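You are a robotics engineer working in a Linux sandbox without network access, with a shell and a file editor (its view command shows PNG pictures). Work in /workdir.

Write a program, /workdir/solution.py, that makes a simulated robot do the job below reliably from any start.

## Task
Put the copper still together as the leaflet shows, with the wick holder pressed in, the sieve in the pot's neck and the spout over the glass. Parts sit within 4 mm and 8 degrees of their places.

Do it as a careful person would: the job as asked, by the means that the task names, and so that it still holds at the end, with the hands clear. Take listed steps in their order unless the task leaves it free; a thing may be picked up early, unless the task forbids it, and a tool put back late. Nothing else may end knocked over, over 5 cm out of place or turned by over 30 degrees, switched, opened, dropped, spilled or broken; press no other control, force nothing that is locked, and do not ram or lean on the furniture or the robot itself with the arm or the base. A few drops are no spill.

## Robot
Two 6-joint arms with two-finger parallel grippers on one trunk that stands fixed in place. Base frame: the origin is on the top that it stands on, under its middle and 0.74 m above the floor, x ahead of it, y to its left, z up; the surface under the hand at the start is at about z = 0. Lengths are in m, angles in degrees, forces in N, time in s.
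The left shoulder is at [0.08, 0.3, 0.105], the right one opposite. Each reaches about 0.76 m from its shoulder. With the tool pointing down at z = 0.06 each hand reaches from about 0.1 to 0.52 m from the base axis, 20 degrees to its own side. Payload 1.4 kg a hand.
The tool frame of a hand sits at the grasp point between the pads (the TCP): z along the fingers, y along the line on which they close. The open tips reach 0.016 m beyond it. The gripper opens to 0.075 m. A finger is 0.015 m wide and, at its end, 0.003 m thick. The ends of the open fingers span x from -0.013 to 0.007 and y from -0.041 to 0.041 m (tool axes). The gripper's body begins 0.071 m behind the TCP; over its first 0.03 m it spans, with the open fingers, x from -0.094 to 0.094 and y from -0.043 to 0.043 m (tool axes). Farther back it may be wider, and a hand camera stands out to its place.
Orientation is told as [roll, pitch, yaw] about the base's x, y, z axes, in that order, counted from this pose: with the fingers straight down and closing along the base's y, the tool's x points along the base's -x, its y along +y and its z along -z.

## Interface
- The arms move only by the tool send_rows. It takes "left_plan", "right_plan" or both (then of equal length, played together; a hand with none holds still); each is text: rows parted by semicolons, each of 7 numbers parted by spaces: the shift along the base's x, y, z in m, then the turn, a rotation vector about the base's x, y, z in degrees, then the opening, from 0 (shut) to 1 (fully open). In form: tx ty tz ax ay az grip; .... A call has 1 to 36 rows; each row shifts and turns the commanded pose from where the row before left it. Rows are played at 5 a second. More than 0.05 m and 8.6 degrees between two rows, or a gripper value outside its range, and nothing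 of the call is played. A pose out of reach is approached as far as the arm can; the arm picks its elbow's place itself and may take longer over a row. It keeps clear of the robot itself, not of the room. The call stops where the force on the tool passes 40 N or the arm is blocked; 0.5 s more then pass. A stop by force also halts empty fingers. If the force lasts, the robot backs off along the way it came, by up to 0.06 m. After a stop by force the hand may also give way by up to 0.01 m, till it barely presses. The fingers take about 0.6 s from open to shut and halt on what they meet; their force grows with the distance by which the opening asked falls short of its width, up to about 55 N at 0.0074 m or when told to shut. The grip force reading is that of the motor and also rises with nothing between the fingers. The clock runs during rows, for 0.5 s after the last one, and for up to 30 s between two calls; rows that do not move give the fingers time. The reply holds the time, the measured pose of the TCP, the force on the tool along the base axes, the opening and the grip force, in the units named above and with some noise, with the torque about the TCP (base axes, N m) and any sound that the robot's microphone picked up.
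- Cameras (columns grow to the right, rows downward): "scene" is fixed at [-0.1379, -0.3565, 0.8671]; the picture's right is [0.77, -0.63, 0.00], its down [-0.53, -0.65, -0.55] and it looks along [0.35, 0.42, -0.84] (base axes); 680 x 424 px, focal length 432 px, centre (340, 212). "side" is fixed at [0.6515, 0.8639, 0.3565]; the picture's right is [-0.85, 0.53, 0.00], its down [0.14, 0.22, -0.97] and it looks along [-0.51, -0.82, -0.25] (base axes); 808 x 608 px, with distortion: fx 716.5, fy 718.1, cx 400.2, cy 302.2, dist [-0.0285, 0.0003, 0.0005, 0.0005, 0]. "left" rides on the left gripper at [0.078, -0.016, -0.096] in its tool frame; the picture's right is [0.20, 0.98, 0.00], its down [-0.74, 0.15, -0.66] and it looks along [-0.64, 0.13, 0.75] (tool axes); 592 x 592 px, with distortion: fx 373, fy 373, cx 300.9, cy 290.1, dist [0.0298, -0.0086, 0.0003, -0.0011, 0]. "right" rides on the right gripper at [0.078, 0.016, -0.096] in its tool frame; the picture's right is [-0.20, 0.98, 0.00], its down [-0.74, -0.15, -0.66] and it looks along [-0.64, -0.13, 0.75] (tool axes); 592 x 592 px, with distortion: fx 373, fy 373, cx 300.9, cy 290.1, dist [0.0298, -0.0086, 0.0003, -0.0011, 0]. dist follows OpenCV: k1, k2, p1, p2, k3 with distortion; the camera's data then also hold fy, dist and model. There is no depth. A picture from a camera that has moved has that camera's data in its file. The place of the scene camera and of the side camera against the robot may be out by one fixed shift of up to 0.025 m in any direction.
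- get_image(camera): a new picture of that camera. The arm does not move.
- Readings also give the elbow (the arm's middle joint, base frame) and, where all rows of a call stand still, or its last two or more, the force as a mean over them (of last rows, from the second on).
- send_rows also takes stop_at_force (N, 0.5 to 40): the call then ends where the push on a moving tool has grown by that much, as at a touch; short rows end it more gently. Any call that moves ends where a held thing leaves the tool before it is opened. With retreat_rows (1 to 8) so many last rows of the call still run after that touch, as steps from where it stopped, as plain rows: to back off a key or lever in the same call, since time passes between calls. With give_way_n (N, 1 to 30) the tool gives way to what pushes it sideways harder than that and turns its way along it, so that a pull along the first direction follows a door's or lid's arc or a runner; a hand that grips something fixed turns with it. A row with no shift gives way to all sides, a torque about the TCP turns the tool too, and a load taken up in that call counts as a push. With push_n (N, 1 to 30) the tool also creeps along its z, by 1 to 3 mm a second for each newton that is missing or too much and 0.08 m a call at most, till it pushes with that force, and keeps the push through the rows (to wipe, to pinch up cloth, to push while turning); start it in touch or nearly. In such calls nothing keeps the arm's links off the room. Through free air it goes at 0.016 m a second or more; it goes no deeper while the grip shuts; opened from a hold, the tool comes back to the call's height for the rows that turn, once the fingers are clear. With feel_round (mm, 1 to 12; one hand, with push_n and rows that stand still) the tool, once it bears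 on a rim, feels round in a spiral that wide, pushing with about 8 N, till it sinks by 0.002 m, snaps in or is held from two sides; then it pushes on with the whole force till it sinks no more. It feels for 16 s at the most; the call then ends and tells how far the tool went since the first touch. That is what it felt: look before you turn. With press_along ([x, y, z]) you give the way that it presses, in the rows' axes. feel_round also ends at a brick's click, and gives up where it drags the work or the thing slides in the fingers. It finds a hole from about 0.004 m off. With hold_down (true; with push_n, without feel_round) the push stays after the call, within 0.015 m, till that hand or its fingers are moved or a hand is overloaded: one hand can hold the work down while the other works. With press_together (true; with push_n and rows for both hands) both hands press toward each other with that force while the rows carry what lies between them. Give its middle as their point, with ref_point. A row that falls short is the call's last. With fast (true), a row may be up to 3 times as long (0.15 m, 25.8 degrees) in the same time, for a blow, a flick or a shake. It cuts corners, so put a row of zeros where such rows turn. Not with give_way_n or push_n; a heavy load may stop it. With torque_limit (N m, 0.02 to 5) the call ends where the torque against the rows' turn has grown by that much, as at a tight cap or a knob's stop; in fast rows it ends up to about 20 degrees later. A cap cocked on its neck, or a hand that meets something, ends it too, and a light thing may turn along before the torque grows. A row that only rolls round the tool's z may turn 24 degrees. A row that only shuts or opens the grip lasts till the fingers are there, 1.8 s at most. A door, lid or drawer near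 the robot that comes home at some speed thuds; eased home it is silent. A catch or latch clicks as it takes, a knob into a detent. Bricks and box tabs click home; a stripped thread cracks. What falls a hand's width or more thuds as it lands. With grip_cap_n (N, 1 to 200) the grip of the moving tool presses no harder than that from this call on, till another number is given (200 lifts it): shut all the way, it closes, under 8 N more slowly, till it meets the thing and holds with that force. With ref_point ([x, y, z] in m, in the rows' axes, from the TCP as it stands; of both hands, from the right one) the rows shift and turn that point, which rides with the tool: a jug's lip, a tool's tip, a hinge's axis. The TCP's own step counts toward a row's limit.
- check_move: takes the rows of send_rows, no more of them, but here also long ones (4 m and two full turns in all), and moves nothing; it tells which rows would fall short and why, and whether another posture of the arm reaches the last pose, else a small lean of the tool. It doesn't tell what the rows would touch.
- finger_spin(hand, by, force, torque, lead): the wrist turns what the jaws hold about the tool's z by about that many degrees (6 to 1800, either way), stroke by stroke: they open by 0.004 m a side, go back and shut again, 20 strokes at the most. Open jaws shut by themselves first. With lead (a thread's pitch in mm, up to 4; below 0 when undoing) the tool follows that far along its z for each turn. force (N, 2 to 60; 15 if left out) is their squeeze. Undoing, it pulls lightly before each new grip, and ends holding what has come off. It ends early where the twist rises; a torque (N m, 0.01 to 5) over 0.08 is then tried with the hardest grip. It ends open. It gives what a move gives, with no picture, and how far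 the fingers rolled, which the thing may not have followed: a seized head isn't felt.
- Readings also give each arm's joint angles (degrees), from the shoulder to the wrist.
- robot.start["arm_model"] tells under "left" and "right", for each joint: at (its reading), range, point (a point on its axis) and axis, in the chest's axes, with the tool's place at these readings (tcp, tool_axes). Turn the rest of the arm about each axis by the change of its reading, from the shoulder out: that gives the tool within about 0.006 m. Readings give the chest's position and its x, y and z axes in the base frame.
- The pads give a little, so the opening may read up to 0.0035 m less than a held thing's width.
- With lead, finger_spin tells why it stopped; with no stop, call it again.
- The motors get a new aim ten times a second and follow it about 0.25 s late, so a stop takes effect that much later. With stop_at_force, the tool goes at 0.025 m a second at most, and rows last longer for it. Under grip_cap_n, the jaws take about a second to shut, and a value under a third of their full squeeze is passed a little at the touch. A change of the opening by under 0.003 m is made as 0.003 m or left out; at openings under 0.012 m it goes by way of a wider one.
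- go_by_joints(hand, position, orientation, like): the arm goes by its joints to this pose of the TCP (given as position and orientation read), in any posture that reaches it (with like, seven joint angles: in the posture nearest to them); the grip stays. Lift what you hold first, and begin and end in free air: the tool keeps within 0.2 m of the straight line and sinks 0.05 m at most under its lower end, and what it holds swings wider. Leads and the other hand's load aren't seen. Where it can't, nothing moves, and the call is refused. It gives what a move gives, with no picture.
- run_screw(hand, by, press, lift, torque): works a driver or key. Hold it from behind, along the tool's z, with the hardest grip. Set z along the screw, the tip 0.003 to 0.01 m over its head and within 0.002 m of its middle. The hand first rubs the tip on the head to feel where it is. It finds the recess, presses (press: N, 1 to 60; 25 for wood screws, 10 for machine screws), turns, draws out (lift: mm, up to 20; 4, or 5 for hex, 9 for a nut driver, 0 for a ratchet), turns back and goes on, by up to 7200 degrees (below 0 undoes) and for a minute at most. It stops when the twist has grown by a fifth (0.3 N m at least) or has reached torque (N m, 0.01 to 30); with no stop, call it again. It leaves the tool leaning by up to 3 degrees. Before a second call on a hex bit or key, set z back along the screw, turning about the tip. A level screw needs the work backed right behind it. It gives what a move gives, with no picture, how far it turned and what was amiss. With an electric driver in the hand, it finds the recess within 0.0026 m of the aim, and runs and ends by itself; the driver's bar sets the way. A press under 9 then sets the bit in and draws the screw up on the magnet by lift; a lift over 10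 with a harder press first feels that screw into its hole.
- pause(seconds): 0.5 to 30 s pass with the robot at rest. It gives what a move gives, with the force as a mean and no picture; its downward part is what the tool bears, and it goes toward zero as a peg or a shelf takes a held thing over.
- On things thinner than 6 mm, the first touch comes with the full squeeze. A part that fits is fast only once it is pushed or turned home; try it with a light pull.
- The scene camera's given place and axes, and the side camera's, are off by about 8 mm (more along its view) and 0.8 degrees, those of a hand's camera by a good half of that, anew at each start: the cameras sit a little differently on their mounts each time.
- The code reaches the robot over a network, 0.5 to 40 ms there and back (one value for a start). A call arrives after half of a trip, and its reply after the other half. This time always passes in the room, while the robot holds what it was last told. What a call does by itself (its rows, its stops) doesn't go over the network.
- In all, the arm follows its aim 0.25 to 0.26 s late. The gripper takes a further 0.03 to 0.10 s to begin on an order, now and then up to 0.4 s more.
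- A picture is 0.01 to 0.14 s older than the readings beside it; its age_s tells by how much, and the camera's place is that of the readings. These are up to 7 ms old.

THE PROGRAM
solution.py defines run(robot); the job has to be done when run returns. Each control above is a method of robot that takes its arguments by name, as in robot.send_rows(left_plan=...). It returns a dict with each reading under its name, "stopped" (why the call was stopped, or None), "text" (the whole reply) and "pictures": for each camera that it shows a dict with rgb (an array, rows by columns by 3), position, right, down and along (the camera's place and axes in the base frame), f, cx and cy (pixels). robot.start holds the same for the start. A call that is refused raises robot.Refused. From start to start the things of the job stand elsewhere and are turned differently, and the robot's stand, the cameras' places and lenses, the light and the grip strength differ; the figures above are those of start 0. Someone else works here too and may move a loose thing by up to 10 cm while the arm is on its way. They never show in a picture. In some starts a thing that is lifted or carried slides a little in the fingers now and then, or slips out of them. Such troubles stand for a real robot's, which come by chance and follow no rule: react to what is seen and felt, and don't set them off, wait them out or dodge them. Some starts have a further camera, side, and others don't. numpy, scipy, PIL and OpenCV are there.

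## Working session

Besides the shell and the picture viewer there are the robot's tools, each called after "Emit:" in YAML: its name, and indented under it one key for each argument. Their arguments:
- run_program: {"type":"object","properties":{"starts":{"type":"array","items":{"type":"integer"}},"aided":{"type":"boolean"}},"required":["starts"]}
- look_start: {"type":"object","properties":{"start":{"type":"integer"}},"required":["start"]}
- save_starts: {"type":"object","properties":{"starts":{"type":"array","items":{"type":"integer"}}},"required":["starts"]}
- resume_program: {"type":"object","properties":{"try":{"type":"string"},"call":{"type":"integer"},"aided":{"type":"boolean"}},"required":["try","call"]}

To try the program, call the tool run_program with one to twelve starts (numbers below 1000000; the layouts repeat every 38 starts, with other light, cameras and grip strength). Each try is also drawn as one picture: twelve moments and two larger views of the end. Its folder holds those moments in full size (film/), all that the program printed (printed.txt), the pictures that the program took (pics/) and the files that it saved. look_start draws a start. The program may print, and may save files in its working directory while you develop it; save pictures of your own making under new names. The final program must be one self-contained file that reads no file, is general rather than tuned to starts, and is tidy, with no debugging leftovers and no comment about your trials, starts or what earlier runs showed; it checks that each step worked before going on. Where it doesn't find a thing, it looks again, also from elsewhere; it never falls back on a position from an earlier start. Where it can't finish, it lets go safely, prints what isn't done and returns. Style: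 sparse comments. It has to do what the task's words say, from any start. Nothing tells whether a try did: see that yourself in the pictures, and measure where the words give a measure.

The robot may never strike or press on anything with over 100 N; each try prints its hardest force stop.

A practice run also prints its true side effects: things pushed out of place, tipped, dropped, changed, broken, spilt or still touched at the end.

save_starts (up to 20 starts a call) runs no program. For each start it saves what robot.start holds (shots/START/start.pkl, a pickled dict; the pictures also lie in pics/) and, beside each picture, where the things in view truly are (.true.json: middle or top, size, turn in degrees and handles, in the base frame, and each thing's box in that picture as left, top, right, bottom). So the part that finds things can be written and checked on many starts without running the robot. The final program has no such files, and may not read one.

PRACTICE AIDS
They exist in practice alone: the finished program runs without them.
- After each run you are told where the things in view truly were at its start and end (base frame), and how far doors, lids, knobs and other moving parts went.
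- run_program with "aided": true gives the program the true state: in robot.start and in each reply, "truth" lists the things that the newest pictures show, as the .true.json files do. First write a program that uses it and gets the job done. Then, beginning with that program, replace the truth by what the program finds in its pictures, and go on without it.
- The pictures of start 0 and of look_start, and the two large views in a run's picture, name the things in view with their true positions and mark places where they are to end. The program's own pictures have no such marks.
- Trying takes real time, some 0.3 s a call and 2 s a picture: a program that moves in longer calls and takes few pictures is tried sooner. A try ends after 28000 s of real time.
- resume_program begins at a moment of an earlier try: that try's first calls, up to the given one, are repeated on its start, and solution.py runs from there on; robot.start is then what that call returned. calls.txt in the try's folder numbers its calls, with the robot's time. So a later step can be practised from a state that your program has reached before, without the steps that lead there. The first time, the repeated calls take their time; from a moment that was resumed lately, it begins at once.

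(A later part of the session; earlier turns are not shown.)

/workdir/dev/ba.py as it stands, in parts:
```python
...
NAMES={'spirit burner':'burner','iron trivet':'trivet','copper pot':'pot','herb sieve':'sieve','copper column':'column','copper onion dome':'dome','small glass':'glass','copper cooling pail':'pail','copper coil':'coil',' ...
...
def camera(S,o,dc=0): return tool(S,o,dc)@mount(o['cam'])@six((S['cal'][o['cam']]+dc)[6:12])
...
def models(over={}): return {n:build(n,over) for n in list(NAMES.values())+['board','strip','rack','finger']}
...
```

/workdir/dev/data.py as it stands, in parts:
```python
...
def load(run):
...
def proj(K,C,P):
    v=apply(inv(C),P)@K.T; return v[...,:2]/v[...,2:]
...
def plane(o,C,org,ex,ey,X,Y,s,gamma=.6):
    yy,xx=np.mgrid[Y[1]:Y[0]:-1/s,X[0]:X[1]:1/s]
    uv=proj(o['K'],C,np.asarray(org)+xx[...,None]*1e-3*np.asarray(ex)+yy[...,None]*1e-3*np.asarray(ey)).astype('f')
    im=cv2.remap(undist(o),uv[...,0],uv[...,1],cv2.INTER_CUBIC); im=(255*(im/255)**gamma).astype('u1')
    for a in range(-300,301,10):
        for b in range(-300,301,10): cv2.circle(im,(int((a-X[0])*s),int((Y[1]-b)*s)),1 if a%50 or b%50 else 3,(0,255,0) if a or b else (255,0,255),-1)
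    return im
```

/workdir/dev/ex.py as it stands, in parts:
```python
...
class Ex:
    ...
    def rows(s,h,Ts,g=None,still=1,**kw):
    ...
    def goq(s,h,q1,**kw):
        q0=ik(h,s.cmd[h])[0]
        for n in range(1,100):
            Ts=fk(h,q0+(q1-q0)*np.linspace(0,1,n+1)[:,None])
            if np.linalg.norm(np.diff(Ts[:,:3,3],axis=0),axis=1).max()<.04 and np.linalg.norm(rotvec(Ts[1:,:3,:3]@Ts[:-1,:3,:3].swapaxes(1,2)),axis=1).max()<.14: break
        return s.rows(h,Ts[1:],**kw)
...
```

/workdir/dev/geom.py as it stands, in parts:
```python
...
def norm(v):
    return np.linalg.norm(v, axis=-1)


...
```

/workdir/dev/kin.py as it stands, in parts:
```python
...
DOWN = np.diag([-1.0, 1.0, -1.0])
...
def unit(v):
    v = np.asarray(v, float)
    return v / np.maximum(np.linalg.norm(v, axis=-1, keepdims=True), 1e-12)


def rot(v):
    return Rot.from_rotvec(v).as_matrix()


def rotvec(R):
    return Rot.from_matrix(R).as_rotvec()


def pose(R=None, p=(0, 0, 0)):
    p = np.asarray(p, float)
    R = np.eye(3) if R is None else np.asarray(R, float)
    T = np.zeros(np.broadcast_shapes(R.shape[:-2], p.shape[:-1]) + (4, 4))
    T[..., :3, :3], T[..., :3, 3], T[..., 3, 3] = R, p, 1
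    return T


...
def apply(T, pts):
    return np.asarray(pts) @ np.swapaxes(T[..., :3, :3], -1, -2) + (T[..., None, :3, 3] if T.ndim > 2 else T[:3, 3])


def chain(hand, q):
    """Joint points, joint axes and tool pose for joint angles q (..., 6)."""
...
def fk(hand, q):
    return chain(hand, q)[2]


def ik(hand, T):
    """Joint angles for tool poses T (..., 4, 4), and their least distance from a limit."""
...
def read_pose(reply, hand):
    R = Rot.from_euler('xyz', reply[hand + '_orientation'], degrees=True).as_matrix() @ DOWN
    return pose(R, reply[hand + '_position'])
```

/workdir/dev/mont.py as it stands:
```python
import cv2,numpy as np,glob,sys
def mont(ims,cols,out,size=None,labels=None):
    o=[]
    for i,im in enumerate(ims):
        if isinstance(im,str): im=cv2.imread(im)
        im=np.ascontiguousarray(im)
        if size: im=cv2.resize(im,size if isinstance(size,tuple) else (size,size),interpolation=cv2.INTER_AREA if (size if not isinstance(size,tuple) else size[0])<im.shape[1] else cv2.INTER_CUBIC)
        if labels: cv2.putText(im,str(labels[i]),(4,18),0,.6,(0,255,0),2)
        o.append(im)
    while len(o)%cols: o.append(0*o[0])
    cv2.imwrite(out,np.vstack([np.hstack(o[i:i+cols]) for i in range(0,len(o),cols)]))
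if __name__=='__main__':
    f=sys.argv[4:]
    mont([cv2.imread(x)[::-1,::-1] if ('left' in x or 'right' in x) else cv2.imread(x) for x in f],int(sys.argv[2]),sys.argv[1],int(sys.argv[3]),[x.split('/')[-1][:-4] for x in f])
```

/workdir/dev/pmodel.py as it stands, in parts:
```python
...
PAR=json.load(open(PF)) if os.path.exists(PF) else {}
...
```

```bash
cd /workdir; cat > solution.py <<'E'
import sys; sys.path.insert(0,'/workdir/dev')
from ex import *
np.set_printoptions(precision=1,suppress=True,linewidth=170,floatmode='fixed',sign=' ')
def run(robot):
    e=Ex(robot); rng=np.random.default_rng(0); h='left'
    HOME=np.radians([0,10,70,60,0,0])
    e.goq(h,np.radians([0,15,70,70,0,0])); e.goq(h,HOME,still=3)
    up=lambda T,z:pose(None,[0,0,z])@T
    def err(r,T):
        P=read_pose(r,h); return np.r_[(P[:3,3]-T[:3,3])*1e3,np.degrees(rotvec(P[:3,:3]@T[:3,:3].T))]
    for T in (pose(rot([0,0,-.3])@rot([0,-.9,0])@DOWN,[.38,.2,.28]),pose(rot([0,0,-.3])@rot([0,-.25,0])@DOWN,[.33,.2,.16])):
        q=ik(h,T)[0]; print('POSE',np.degrees(q)); e.goq(h,ik(h,up(T,.02))[0])
        for n in (3,8):
            dq=np.zeros(6); print('ILC rows',n)
            def path(z0,z1,n): return [fk(h,ik(h,up(T,z))[0]+dq) for z in np.linspace(z0,z1,n+1)[1:]]
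            for it in range(5):
                e.rows(h,path(0,.025,2),still=0); r=e.rows(h,path(.025,0,n),still=0); print(it,err(r,T))
                if it<3: dq+=(q-ik(h,read_pose(r,h))[0])*(1 if it==0 else .6)
            print('bias',np.degrees(dq)*10)
            for z in (.003,.006,.009,.012):
                r=e.rows(h,path(.003-z,-z,1),still=0); print(' on',z,err(r,up(T,-z)))
            for z in (.004,.008):
                e.rows(h,path(0,.025,2),still=0); r=e.rows(h,path(.025,-z,n+1),still=0); print(' thru',z,err(r,up(T,-z)))
        print('integrate')
        for rep in range(2):
            G=up(T,0); G[:3,3]+=rng.normal(0,.003,3); qg=ik(h,G)[0]; qc=qg.copy(); o=[]
            for it in range(7):
                r=e.rows(h,[fk(h,qc)],still=0); x=err(r,G); o.append(x[:3]); d=qg-ik(h,read_pose(r,h))[0]
                lag=qc-(qg-d); band=np.radians([.25,.6,.4,.5,.45,.45])
                qc=np.where(abs(d)>np.radians(.1),np.where(lag*np.sign(d)>band*.6,qc+d*.8,qg+np.sign(d)*band),qc)
            print(*o)
E
```

```text
(no output)
```

Emit:
run_program:
  starts: [12]

```text
start 12: the program ran to its end; ended at 110 s after 104 calls; force stops 0; side effects: none; picture: runs/009_start12/film.png
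truly, at the start (base frame, m): spirit burner middle [0.197, -0.01, 0.015], turned -177.0 degrees; iron trivet middle [0.467, 0.034, 0.034], turned 169.0 degrees; copper pot middle [0.5, 0.312, 0.045], turned 146.0 degrees; herb sieve middle [0.225, 0.22, 0.019], turned 134.0 degrees; copper column middle [0.348, 0.31, 0.029], turned 78.0 degrees; copper onion dome middle [0.477, 0.162, 0.037], turned -30.0 degrees; small glass middle [0.148, -0.24, 0.02], turned -111.0 degrees; copper cooling pail middle [0.377, -0.443, 0.045], turned 74.0 degrees; copper coil middle [0.211, -0.467, 0.024], turned -95.0 degrees; swan neck pipe middle [0.47, -0.335, 0.077], turned -90.0 degrees; round thermometer middle [0.332, -0.222, 0.015], turned 88.0 degrees; wick holder middle [0.179, -0.307, 0.011], turned 140.0 degrees; leaflet middle [0.649, -0.05, 0.133], turned -90.0 degrees
truly, at the end (base frame, m): spirit burner middle [0.197, -0.01, 0.015], turned -177.0 degrees; iron trivet middle [0.467, 0.034, 0.034], turned 169.0 degrees; copper pot middle [0.5, 0.312, 0.045], turned 146.0 degrees; herb sieve middle [0.225, 0.22, 0.019], turned 134.0 degrees; copper column middle [0.348, 0.31, 0.029], turned 78.0 degrees; copper onion dome middle [0.477, 0.162, 0.037], turned -30.0 degrees; small glass middle [0.148, -0.24, 0.02], turned -111.0 degrees; copper cooling pail middle [0.377, -0.443, 0.045], turned 74.0 degrees; copper coil middle [0.211, -0.467, 0.024], turned -95.0 degrees; swan neck pipe middle [0.47, -0.335, 0.077], turned -90.0 degrees; round thermometer middle [0.332, -0.222, 0.015], turned 88.0 degrees; wick holder middle [0.179, -0.307, 0.011], turned 140.0 degrees; leaflet middle [0.649, -0.05, 0.133], turned -90.0 degrees
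POSE [-17.4 -16.4  95.4  49.4   0.2  -0.1]
ILC rows 3
0 [ 1.0  0.6 -0.8  0.2  1.0  0.6]
1 [-0.5 -0.1 -1.4  0.1 -0.2  0.0]
2 [-0.8  0.3  0.6  0.1 -0.2  0.0]
3 [ 1.1  0.0 -0.7  0.2 -0.1  0.0]
4 [-0.2 -0.3 -0.7  0.2 -0.1 -0.1]
bias [ 1.2 -6.1  6.6 -8.6 -6.4  5.0]
 on 0.003 [-0.4 -0.1 -0.7  0.2  0.0  0.0]
 on 0.006 [ 0.5  0.2 -0.5  0.2 -0.1  0.0]
 on 0.009 [ 0.4  0.4 -1.1  0.2 -0.1  0.0]
 on 0.012 [-0.2 -0.5 -0.5  0.1 -0.2 -0.1]
 thru 0.004 [ 1.0  0.8  0.1  0.2 -0.1  0.1]
 thru 0.008 [-0.3  0.4 -0.4 -0.0 -0.0 -0.1]
ILC rows 8
0 [ 0.0  0.0 -1.3  0.3  0.8 -0.0]
1 [ 0.0  0.1 -0.4  0.1  0.0 -0.0]
2 [-0.3 -0.7  0.9  0.1  0.0 -0.1]
3 [ 0.0  0.3 -0.6  0.1  0.0 -0.0]
4 [ 0.4 -0.2  0.8  0.0  0.1 -0.1]
bias [  1.2  -7.5   9.2 -11.2  -0.7  -1.1]
 on 0.003 [ 0.8 -1.2  0.9  0.0 -0.1 -0.1]
 on 0.006 [-0.3 -0.7  1.5  0.0 -0.1 -0.1]
 on 0.009 [-0.5 -0.5  1.0  0.0 -0.1 -0.1]
 on 0.012 [-0.1 -0.6  0.8  0.0 -0.1 -0.1]
 thru 0.004 [ 0.3 -0.1  1.3  0.0 -0.1 -0.0]
 thru 0.008 [ 0.4  0.6  0.6 -0.0 -0.0 -0.0]
integrate
[-0.6 -0.1  1.6] [ 1.0 -0.2 -0.3] [-0.3 -0.4 -0.3] [-0.2  0.4 -0.4] [ 0.0 -0.3  0.5] [-0.1 -0.7  0.5] [-1.2  0.7  1.0]
[-0.7  1.0  1.0] [ 0.9  0.5 -1.9] [ 1.0 -0.3 -1.4] [-0.1 -0.6 -0.1] [-0.6  1.7  1.9] [-0.2 -0.5  0.1] [-0.8  1.0 -2.4]
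POSE [-20.3   0.3  95.6  69.8   0.8  -3.0]
ILC rows 3
0 [-0.1 -1.3  2.1 -0.4  0.8 -0.4]
1 [-0.2  0.9 -2.3  0.4  0.4 -0.0]
2 [ 0.5  0.7  0.4  0.3  0.2  0.2]
3 [ 0.4  1.2 -0.4  0.1 -0.4  0.2]
4 [ 0.1  0.4 -0.7  0.1 -0.4  0.1]
bias [ -1.5 -10.6  13.6 -13.5   4.3  -2.9]
 on 0.003 [ 0.0  1.0 -0.6  0.1 -0.3  0.2]
 on 0.006 [-0.5  0.7 -0.3  0.1 -0.3  0.1]
 on 0.009 [-0.2  0.2 -0.1  0.1 -0.3  0.1]
 on 0.012 [-0.9  0.6  0.1  0.1 -0.3  0.1]
 thru 0.004 [-0.2  0.1  1.5 -0.0 -0.7  0.0]
 thru 0.008 [ 0.9  0.8  1.8 -0.0 -0.7  0.2]
ILC rows 8
0 [ 1.2  0.7  3.3  0.2  0.2  0.2]
1 [-0.7 -0.1 -1.6  0.4  0.6  0.0]
2 [ 0.4 -0.4  0.0  0.2  0.3  0.0]
3 [ 1.2 -0.3 -0.1  0.1 -0.0  0.0]
4 [ 1.1  0.2 -0.5  0.1  0.1  0.0]
bias [ -0.1 -10.6  16.7 -14.7  -2.7   1.7]
 on 0.003 [ 0.8 -0.1 -0.2  0.1  0.1 -0.1]
 on 0.006 [ 1.0 -0.2  0.0  0.1  0.1 -0.1]
 on 0.009 [ 0.9  0.3  0.2  0.1  0.1  0.1]
 on 0.012 [ 1.3 -0.3  0.2  0.1 -0.0  0.0]
 thru 0.004 [ 1.3 -0.4  1.5  0.0 -0.2 -0.1]
 thru 0.008 [ 1.1 -0.6  1.5  0.1 -0.1 -0.2]
integrate
[ 0.6 -1.7  4.4] [ 1.1 -0.8  1.6] [ 1.1 -0.7  2.0] [-0.4  0.3  0.1] [-0.3  0.3 -0.1] [-0.0  0.4 -1.8] [ 1.2  0.6  7.8]
[ 5.9 -0.4  5.5] [-2.0  1.0 -1.4] [-0.8 -0.1 -0.1] [ 0.3  0.4 -0.3] [-0.1 -0.3 -0.5] [ 4.9 -1.3  5.5] [-0.7 -0.6  5.2]
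```

```bash
cd /workdir; cat runs/009*/printed.txt
```

```text
POSE [-17.4 -16.4  95.4  49.4   0.2  -0.1]
ILC rows 3
0 [ 1.0  0.6 -0.8  0.2  1.0  0.6]
1 [-0.5 -0.1 -1.4  0.1 -0.2  0.0]
2 [-0.8  0.3  0.6  0.1 -0.2  0.0]
3 [ 1.1  0.0 -0.7  0.2 -0.1  0.0]
4 [-0.2 -0.3 -0.7  0.2 -0.1 -0.1]
bias [ 1.2 -6.1  6.6 -8.6 -6.4  5.0]
 on 0.003 [-0.4 -0.1 -0.7  0.2  0.0  0.0]
 on 0.006 [ 0.5  0.2 -0.5  0.2 -0.1  0.0]
 on 0.009 [ 0.4  0.4 -1.1  0.2 -0.1  0.0]
 on 0.012 [-0.2 -0.5 -0.5  0.1 -0.2 -0.1]
 thru 0.004 [ 1.0  0.8  0.1  0.2 -0.1  0.1]
 thru 0.008 [-0.3  0.4 -0.4 -0.0 -0.0 -0.1]
ILC rows 8
0 [ 0.0  0.0 -1.3  0.3  0.8 -0.0]
1 [ 0.0  0.1 -0.4  0.1  0.0 -0.0]
2 [-0.3 -0.7  0.9  0.1  0.0 -0.1]
3 [ 0.0  0.3 -0.6  0.1  0.0 -0.0]
4 [ 0.4 -0.2  0.8  0.0  0.1 -0.1]
bias [  1.2  -7.5   9.2 -11.2  -0.7  -1.1]
 on 0.003 [ 0.8 -1.2  0.9  0.0 -0.1 -0.1]
 on 0.006 [-0.3 -0.7  1.5  0.0 -0.1 -0.1]
 on 0.009 [-0.5 -0.5  1.0  0.0 -0.1 -0.1]
 on 0.012 [-0.1 -0.6  0.8  0.0 -0.1 -0.1]
 thru 0.004 [ 0.3 -0.1  1.3  0.0 -0.1 -0.0]
 thru 0.008 [ 0.4  0.6  0.6 -0.0 -0.0 -0.0]
integrate
[-0.6 -0.1  1.6] [ 1.0 -0.2 -0.3] [-0.3 -0.4 -0.3] [-0.2  0.4 -0.4] [ 0.0 -0.3  0.5] [-0.1 -0.7  0.5] [-1.2  0.7  1.0]
[-0.7  1.0  1.0] [ 0.9  0.5 -1.9] [ 1.0 -0.3 -1.4] [-0.1 -0.6 -0.1] [-0.6  1.7  1.9] [-0.2 -0.5  0.1] [-0.8  1.0 -2.4]
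POSE [-20.3   0.3  95.6  69.8   0.8  -3.0]
ILC rows 3
0 [-0.1 -1.3  2.1 -0.4  0.8 -0.4]
1 [-0.2  0.9 -2.3  0.4  0.4 -0.0]
2 [ 0.5  0.7  0.4  0.3  0.2  0.2]
3 [ 0.4  1.2 -0.4  0.1 -0.4  0.2]
4 [ 0.1  0.4 -0.7  0.1 -0.4  0.1]
bias [ -1.5 -10.6  13.6 -13.5   4.3  -2.9]
 on 0.003 [ 0.0  1.0 -0.6  0.1 -0.3  0.2]
 on 0.006 [-0.5  0.7 -0.3  0.1 -0.3  0.1]
 on 0.009 [-0.2  0.2 -0.1  0.1 -0.3  0.1]
 on 0.012 [-0.9  0.6  0.1  0.1 -0.3  0.1]
 thru 0.004 [-0.2  0.1  1.5 -0.0 -0.7  0.0]
 thru 0.008 [ 0.9  0.8  1.8 -0.0 -0.7  0.2]
ILC rows 8
0 [ 1.2  0.7  3.3  0.2  0.2  0.2]
1 [-0.7 -0.1 -1.6  0.4  0.6  0.0]
2 [ 0.4 -0.4  0.0  0.2  0.3  0.0]
3 [ 1.2 -0.3 -0.1  0.1 -0.0  0.0]
4 [ 1.1  0.2 -0.5  0.1  0.1  0.0]
bias [ -0.1 -10.6  16.7 -14.7  -2.7   1.7]
 on 0.003 [ 0.8 -0.1 -0.2  0.1  0.1 -0.1]
 on 0.006 [ 1.0 -0.2  0.0  0.1  0.1 -0.1]
 on 0.009 [ 0.9  0.3  0.2  0.1  0.1  0.1]
 on 0.012 [ 1.3 -0.3  0.2  0.1 -0.0  0.0]
 thru 0.004 [ 1.3 -0.4  1.5  0.0 -0.2 -0.1]
 thru 0.008 [ 1.1 -0.6  1.5  0.1 -0.1 -0.2]
integrate
[ 0.6 -1.7  4.4] [ 1.1 -0.8  1.6] [ 1.1 -0.7  2.0] [-0.4  0.3  0.1] [-0.3  0.3 -0.1] [-0.0  0.4 -1.8] [ 1.2  0.6  7.8]
[ 5.9 -0.4  5.5] [-2.0  1.0 -1.4] [-0.8 -0.1 -0.1] [ 0.3  0.4 -0.3] [-0.1 -0.3 -0.5] [ 4.9 -1.3  5.5] [-0.7 -0.6  5.2]
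```

```bash
cd /workdir
cat > /tmp/t10.py <<'E'
import sys; sys.path.insert(0,'/workdir/dev')
from data import *
from mont import mont
import pickle
def frames(h,q):
    pts,ax,T=chain(h,q); n=ax[...,1,:]
    def F(p,d): return pose(np.stack([np.cross(n,d),n,d],-1),p)
    w=unit(pts[...,3,:]-pts[...,2,:]); fd=w*np.cos(FORE_BEND)+np.cross(n,w)*np.sin(FORE_BEND)
    return [F(pts[...,0,:],ax[...,0,:]),F(pts[...,1,:],unit(pts[...,2,:]-pts[...,1,:])),F(pts[...,2,:],fd),F(pts[...,3,:],unit(pts[...,4,:]-pts[...,3,:])),T]
S=[[(0,0,-75,45),(0,0,-35,45),(20,0,0,50)],[(0,0,z,36) for z in(55,105,155,205)]+[(0,0,264,48)],[(-35,0,15,42),(-60,0,55,36),(-60,0,100,32),(-60,0,145,32),(-60,0,190,32),(-60,0,245,42)],[(0,0,40,42),(-35,0,74,42),(0,0,74,40)],[(-44,0,-135,36),(-44,0,-105,36),(87,0,-107,28)]]
ims=[]
for s in (0,3,5,8,9,13,17,21):
    st=pickle.load(open(f'/workdir/shots/{s}/start.pkl','rb')); p=st['pictures']['side']
    K=np.array([[p['f'],0,p['cx']],[0,p.get('fy',p['f']),p['cy']],[0,0,1]]); C=pose(np.stack([p['right'],p['down'],p['along']],1),p['position'])
    im=cv2.undistort(p['rgb'][:,:,::-1].copy(),K,np.array(p.get('dist',np.zeros(5)),float)); im=(255*(im/255)**.7).astype('u1')
    h=min(SIDE,key=lambda h:np.linalg.norm(C[:3,3]-[.25,.3*SIDE[h],.2])); q=ik(h,read_pose(st,h))[0]; U=[]
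    for F,L in zip(frames(h,q),S):
        L=np.array(L)*1e-3; P=apply(F,L[:,:3]); uv=proj(K,C,P); r=L[:,3]*K[0,0]/apply(inv(C),P)[:,2]; U.append(uv)
        for u,a in zip(uv,r): cv2.circle(im,tuple(int(v) for v in u),int(a),(0,255,0),1)
    U=np.concatenate(U); c=(U.min(0)+U.max(0))/2; w=max(np.ptp(U,axis=0))/2+60
    ims.append(cv2.warpAffine(im,np.array([[1,0,w-c[0]],[0,1,w-c[1]]])*220/w,(440,440)))
mont(ims,4,'/workdir/tmp/a.png')
E
python3 /tmp/t10.py
```

```text
(no output)
```

View /workdir/tmp/a.png

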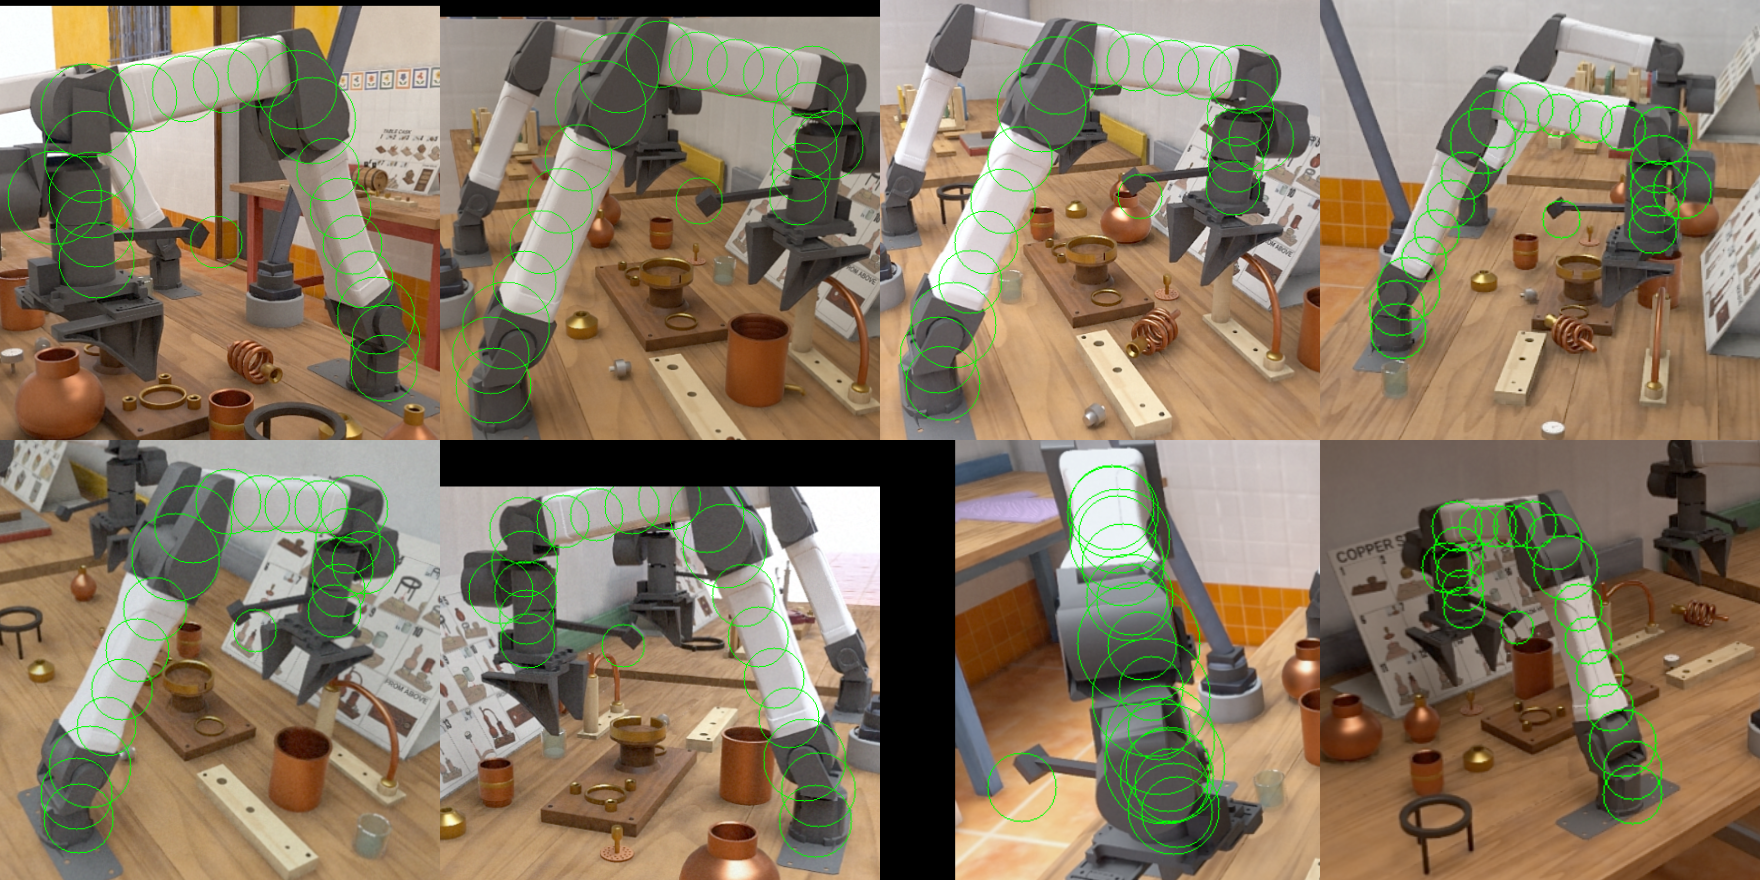

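```bash
ls -la /workdir/tmp/a.png
```

```text
-rw-r--r-- 1 agent agent 2432579 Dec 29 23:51 /workdir/tmp/a.png
```

```bash
cd /workdir; cat > /tmp/t11.py <<'E'
import sys; sys.path.insert(0,'/workdir/dev')
from data import *
from mont import mont
import pickle
ims=[]
for s in range(38):
    st=pickle.load(open(f'/workdir/shots/{s}/start.pkl','rb')); print(s,np.round(st['pictures']['scene']['position'],2),np.round(st['pictures']['side']['position'],2),np.round(st['left_position'],2),end=' | ' if s%2==0 else '\n')
for s in (0,9,17,21,3,13):
    st=pickle.load(open(f'/workdir/shots/{s}/start.pkl','rb')); p=st['pictures']['side']; sc=np.array(st['pictures']['scene']['position'])
    K=np.array([[p['f'],0,p['cx']],[0,p.get('fy',p['f']),p['cy']],[0,0,1]]); C=pose(np.stack([p['right'],p['down'],p['along']],1),p['position'])
    im=cv2.undistort(p['rgb'][:,:,::-1].copy(),K,np.array(p.get('dist',np.zeros(5)),float)); im=(255*(im/255)**.7).astype('u1')
    a=np.linspace(0,6.28,30)
    P=np.r_[np.c_[.05*np.cos(a),.05*np.sin(a),0*a],np.linspace([0,0,0],[0,0,.1],6),np.linspace([0,0,.1],sc,30),np.linspace([-.2,-.69,0],[.75,-.69,0],40),np.linspace([-.2,.8,0],[.75,.8,0],40),np.linspace([-.2,-.7,0],[-.2,.8,0],40),np.linspace([.75,-.7,0],[.75,.8,0],40)]
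    P=P[apply(inv(C),P)[:,2]>.05]
    for u in proj(K,C,P): cv2.circle(im,tuple(int(v) for v in u),2,(0,255,0),-1)
    ims.append(cv2.resize(im,(600,450)))
mont(ims,3,'/workdir/tmp/a.png')
E
python3 /tmp/t11.py
```

```text
0 [-0.14 -0.36  0.87] [0.65 0.86 0.36] [0.4  0.29 0.12] | 1 [-0.05 -0.62  1.22] [0.02 0.96 0.54] [0.4  0.29 0.13]
2 [-0.38 -0.42  0.83] [-0.71 -1.24  0.79] [0.4  0.3  0.12] | 3 [ 0.53 -0.82  1.22] [ 0.03 -0.95  0.42] [0.4  0.29 0.12]
4 [-0.01  0.58  0.95] [-0.67 -0.81  0.59] [0.4  0.29 0.12] | 5 [ 0.65 -0.51  0.96] [ 0.03 -0.93  0.45] [0.4  0.3  0.11]
6 [-0.21  0.65  0.7 ] [-0.36 -0.72  0.46] [0.4  0.3  0.12] | 7 [-0.28 -0.46  0.63] [-0.3   1.25  0.43] [0.4  0.29 0.11]
8 [-0.38  1.02  1.46] [ 0.49 -1.69  0.71] [0.4  0.29 0.12] | 9 [ 0.43 -1.18  0.83] [-0.13 -0.85  0.57] [0.4  0.3  0.11]
10 [-0.2  -0.73  1.51] [-0.25  1.75  0.51] [0.4  0.29 0.13] | 11 [0.08 0.39 0.95] [-0.14 -1.01  0.34] [0.39 0.29 0.12]
12 [-0.24  0.8   0.99] [ 0.49 -1.26  0.52] [0.4  0.29 0.11] | 13 [-0.58  1.12  1.42] [0.   1.17 0.41] [0.4  0.3  0.12]
14 [-0.02  0.43  0.97] [-0.63  0.79  0.7 ] [0.4  0.3  0.12] | 15 [-0.23  1.18  1.3 ] [-0.55 -0.98  0.66] [0.4  0.29 0.12]
16 [ 0.55 -0.54  0.94] [-0.11  1.13  0.39] [0.4  0.29 0.12] | 17 [-0.19  0.42  0.86] [ 0.47 -0.93  0.54] [0.39 0.29 0.12]
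18 [-0.   -0.4   0.94] [-0.79 -1.05  0.84] [0.4  0.29 0.12] | 19 [-0.28  0.92  1.  ] [0.25 1.07 0.38] [0.4  0.29 0.12]
20 [-0.18 -0.51  1.22] [-0.27 -0.61  0.48] [0.4  0.3  0.11] | 21 [-0.31 -0.51  0.82] [-0.94  1.31  0.87] [0.4  0.29 0.11]
22 [-0.22 -0.32  0.9 ] [-0.73 -0.67  0.49] [0.4  0.29 0.11] | 23 [ 0.09 -0.45  0.94] [-0.15  1.13  0.57] [0.4  0.3  0.11]
24 [-0.32 -1.24  1.28] [-0.55  0.73  0.58] [0.4  0.29 0.12] | 25 [ 0.6  -0.68  0.9 ] [-0.28  0.76  0.42] [0.4  0.29 0.12]
26 [-0.42 -0.91  1.33] [0.   1.17 0.49] [0.4  0.3  0.12] | 27 [-0.14 -0.52  0.81] [-0.58 -0.87  0.49] [0.4  0.29 0.12]
28 [0.51 0.42 0.96] [-0.33 -0.72  0.54] [0.4  0.29 0.11] | 29 [-0.26  0.53  0.65] [ 0.18 -1.31  0.5 ] [0.39 0.3  0.12]
30 [-0.17 -0.39  0.87] [-0.96  1.29  0.45] [0.4  0.3  0.12] | 31 [-0.07  0.7   1.25] [-0.22 -1.19  0.52] [0.4  0.29 0.12]
32 [ 0.57 -0.6   0.95] [0.04 0.46 0.88] [0.4  0.29 0.12] | 33 [ 0.62 -0.61  0.85] [-0.01 -0.91  0.48] [0.4  0.29 0.12]
34 [-0.16  0.49  0.79] [-0.61  0.8   0.45] [0.4  0.29 0.11] | 35 [-0.56  0.59  0.85] [ 0.4  -1.01  0.56] [0.39 0.29 0.12]
36 [-0.44 -0.47  0.67] [-0.52  0.99  0.7 ] [0.4  0.3  0.11] | 37 [-0.    0.59  1.18] [ 0.06 -0.89  0.42] [0.4  0.29 0.12]
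```

View /workdir/tmp/a.png

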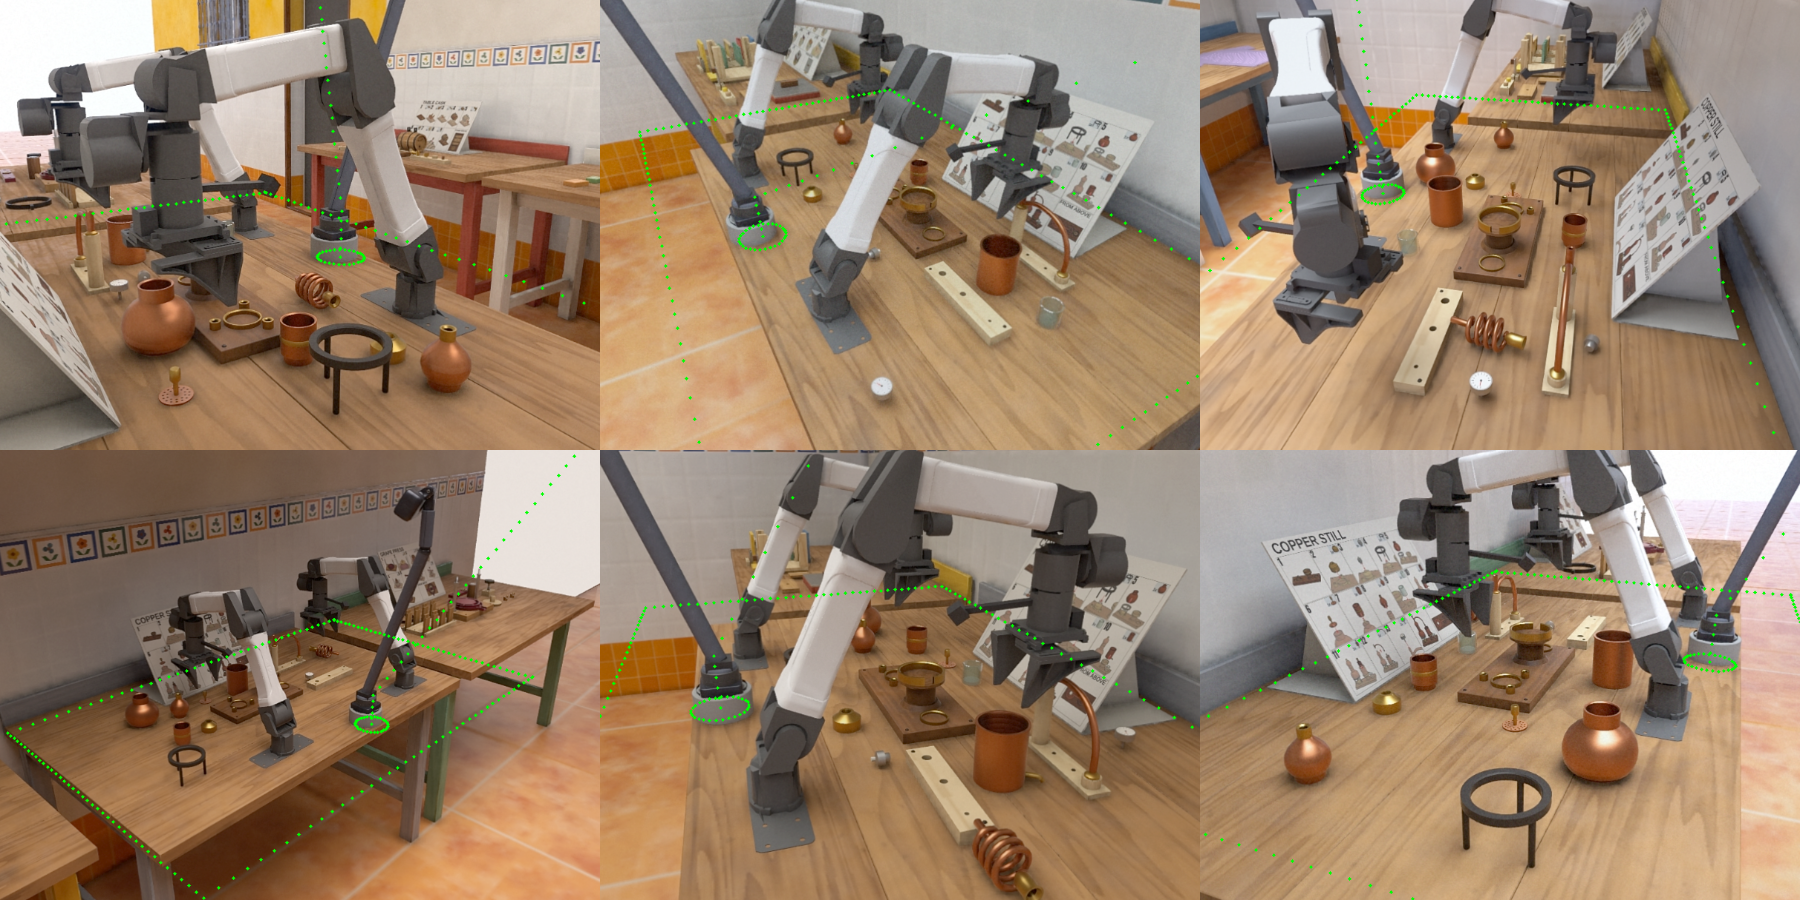

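```bash
cd /workdir; cat > /tmp/t12.py <<'E'
import sys; sys.path.insert(0,'/workdir/dev')
from ba import *
import pickle
S=pickle.load(open('/workdir/tmp/SS.pkl','rb'))[0]; T=S['T']['strip']
V=[o for o in S['V'] if o['tag']=='strip']
ims=[plane(o,camera(S,o),apply(T,[0,0,.0194]),T[:3,0],T[:3,1],(-110,110),(-16,16),7,.9) for o in V[2:]]
cv2.imwrite('/workdir/tmp/a.png',np.vstack(ims))
M=models()
for n in('coil','pipe'):
    print({k.split('.')[1]:round(v,1) for k,v in PAR.items() if k.startswith(n+'.')})
for s in range(38):
    st=pickle.load(open(f'/workdir/shots/{s}/start.pkl','rb'))
import json,glob
L={}
for s in range(38):
    tr={}
    for f in glob.glob(f'/workdir/shots/{s}/pics/*.true.json'):
        j=json.load(open(f)); j=j if isinstance(j,list) else j.get('things',j)
        for t in j: tr[t['name']]=t
    L[s]=tr
    if len(tr)!=13: print(s,len(tr),set(NAMES)-set(tr),set(tr)-set(NAMES))
pickle.dump(L,open('/workdir/dev/layouts.pkl','wb'))
E
python3 /tmp/t12.py
```

```text
{'s': 5.0, 'R': 21.9, 'n': 4.3, 'za': 30.0, 'zb': 92.1, 'u0': 0.1, 'u1': 0.1, 'cr': 9.0, 'cf': 10.7, 'ci': 5.5, 'h': 122.0, 'sz': 33.3, 't': 3.4, 'c0': 90.8, 'cb': 4.7, 'c1': 99.3, 'c2': 116.3, 'co': 8.9, 'c3': 117.7, 'zc': 60.2, 'pitch': 14.5, 'a0x': -0.0, 'a0y': -0.1, 'a0z': 33.5, 'a1x': -16.8, 'a1y': -3.4, 'a1z': 36.5, 'a2': 15.9, 'b2': 14.1, 'b1x': 3.3, 'b1y': 17.3, 'b1z': 91.0, 'b0x': -0.1, 'b0y': 0.2, 'b0z': 91.8}
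{'z0': 93.2, 'z1': 11.8, 'r': 6.1, 'h': 132.7, 'g': 5.0, 'C': 10.3, 't': 4.8, 'ri': 2.7, 'c': 0.9, 'a': 2.3, 'b': 5.5, 'L': 130.1, 'pl': 12.0, 'r1': 6.1, 'b0': 98.8, 'b1x': 38.4, 'b1z': 133.7, 'b2x': 139.4, 'b2z': 127.8}
13 14 set() {'oak stave'}
16 12 {'leaflet'} set()
17 12 {'leaflet'} set()
24 12 {'leaflet'} set()
25 12 {'leaflet'} set()
27 12 {'copper column'} set()
```

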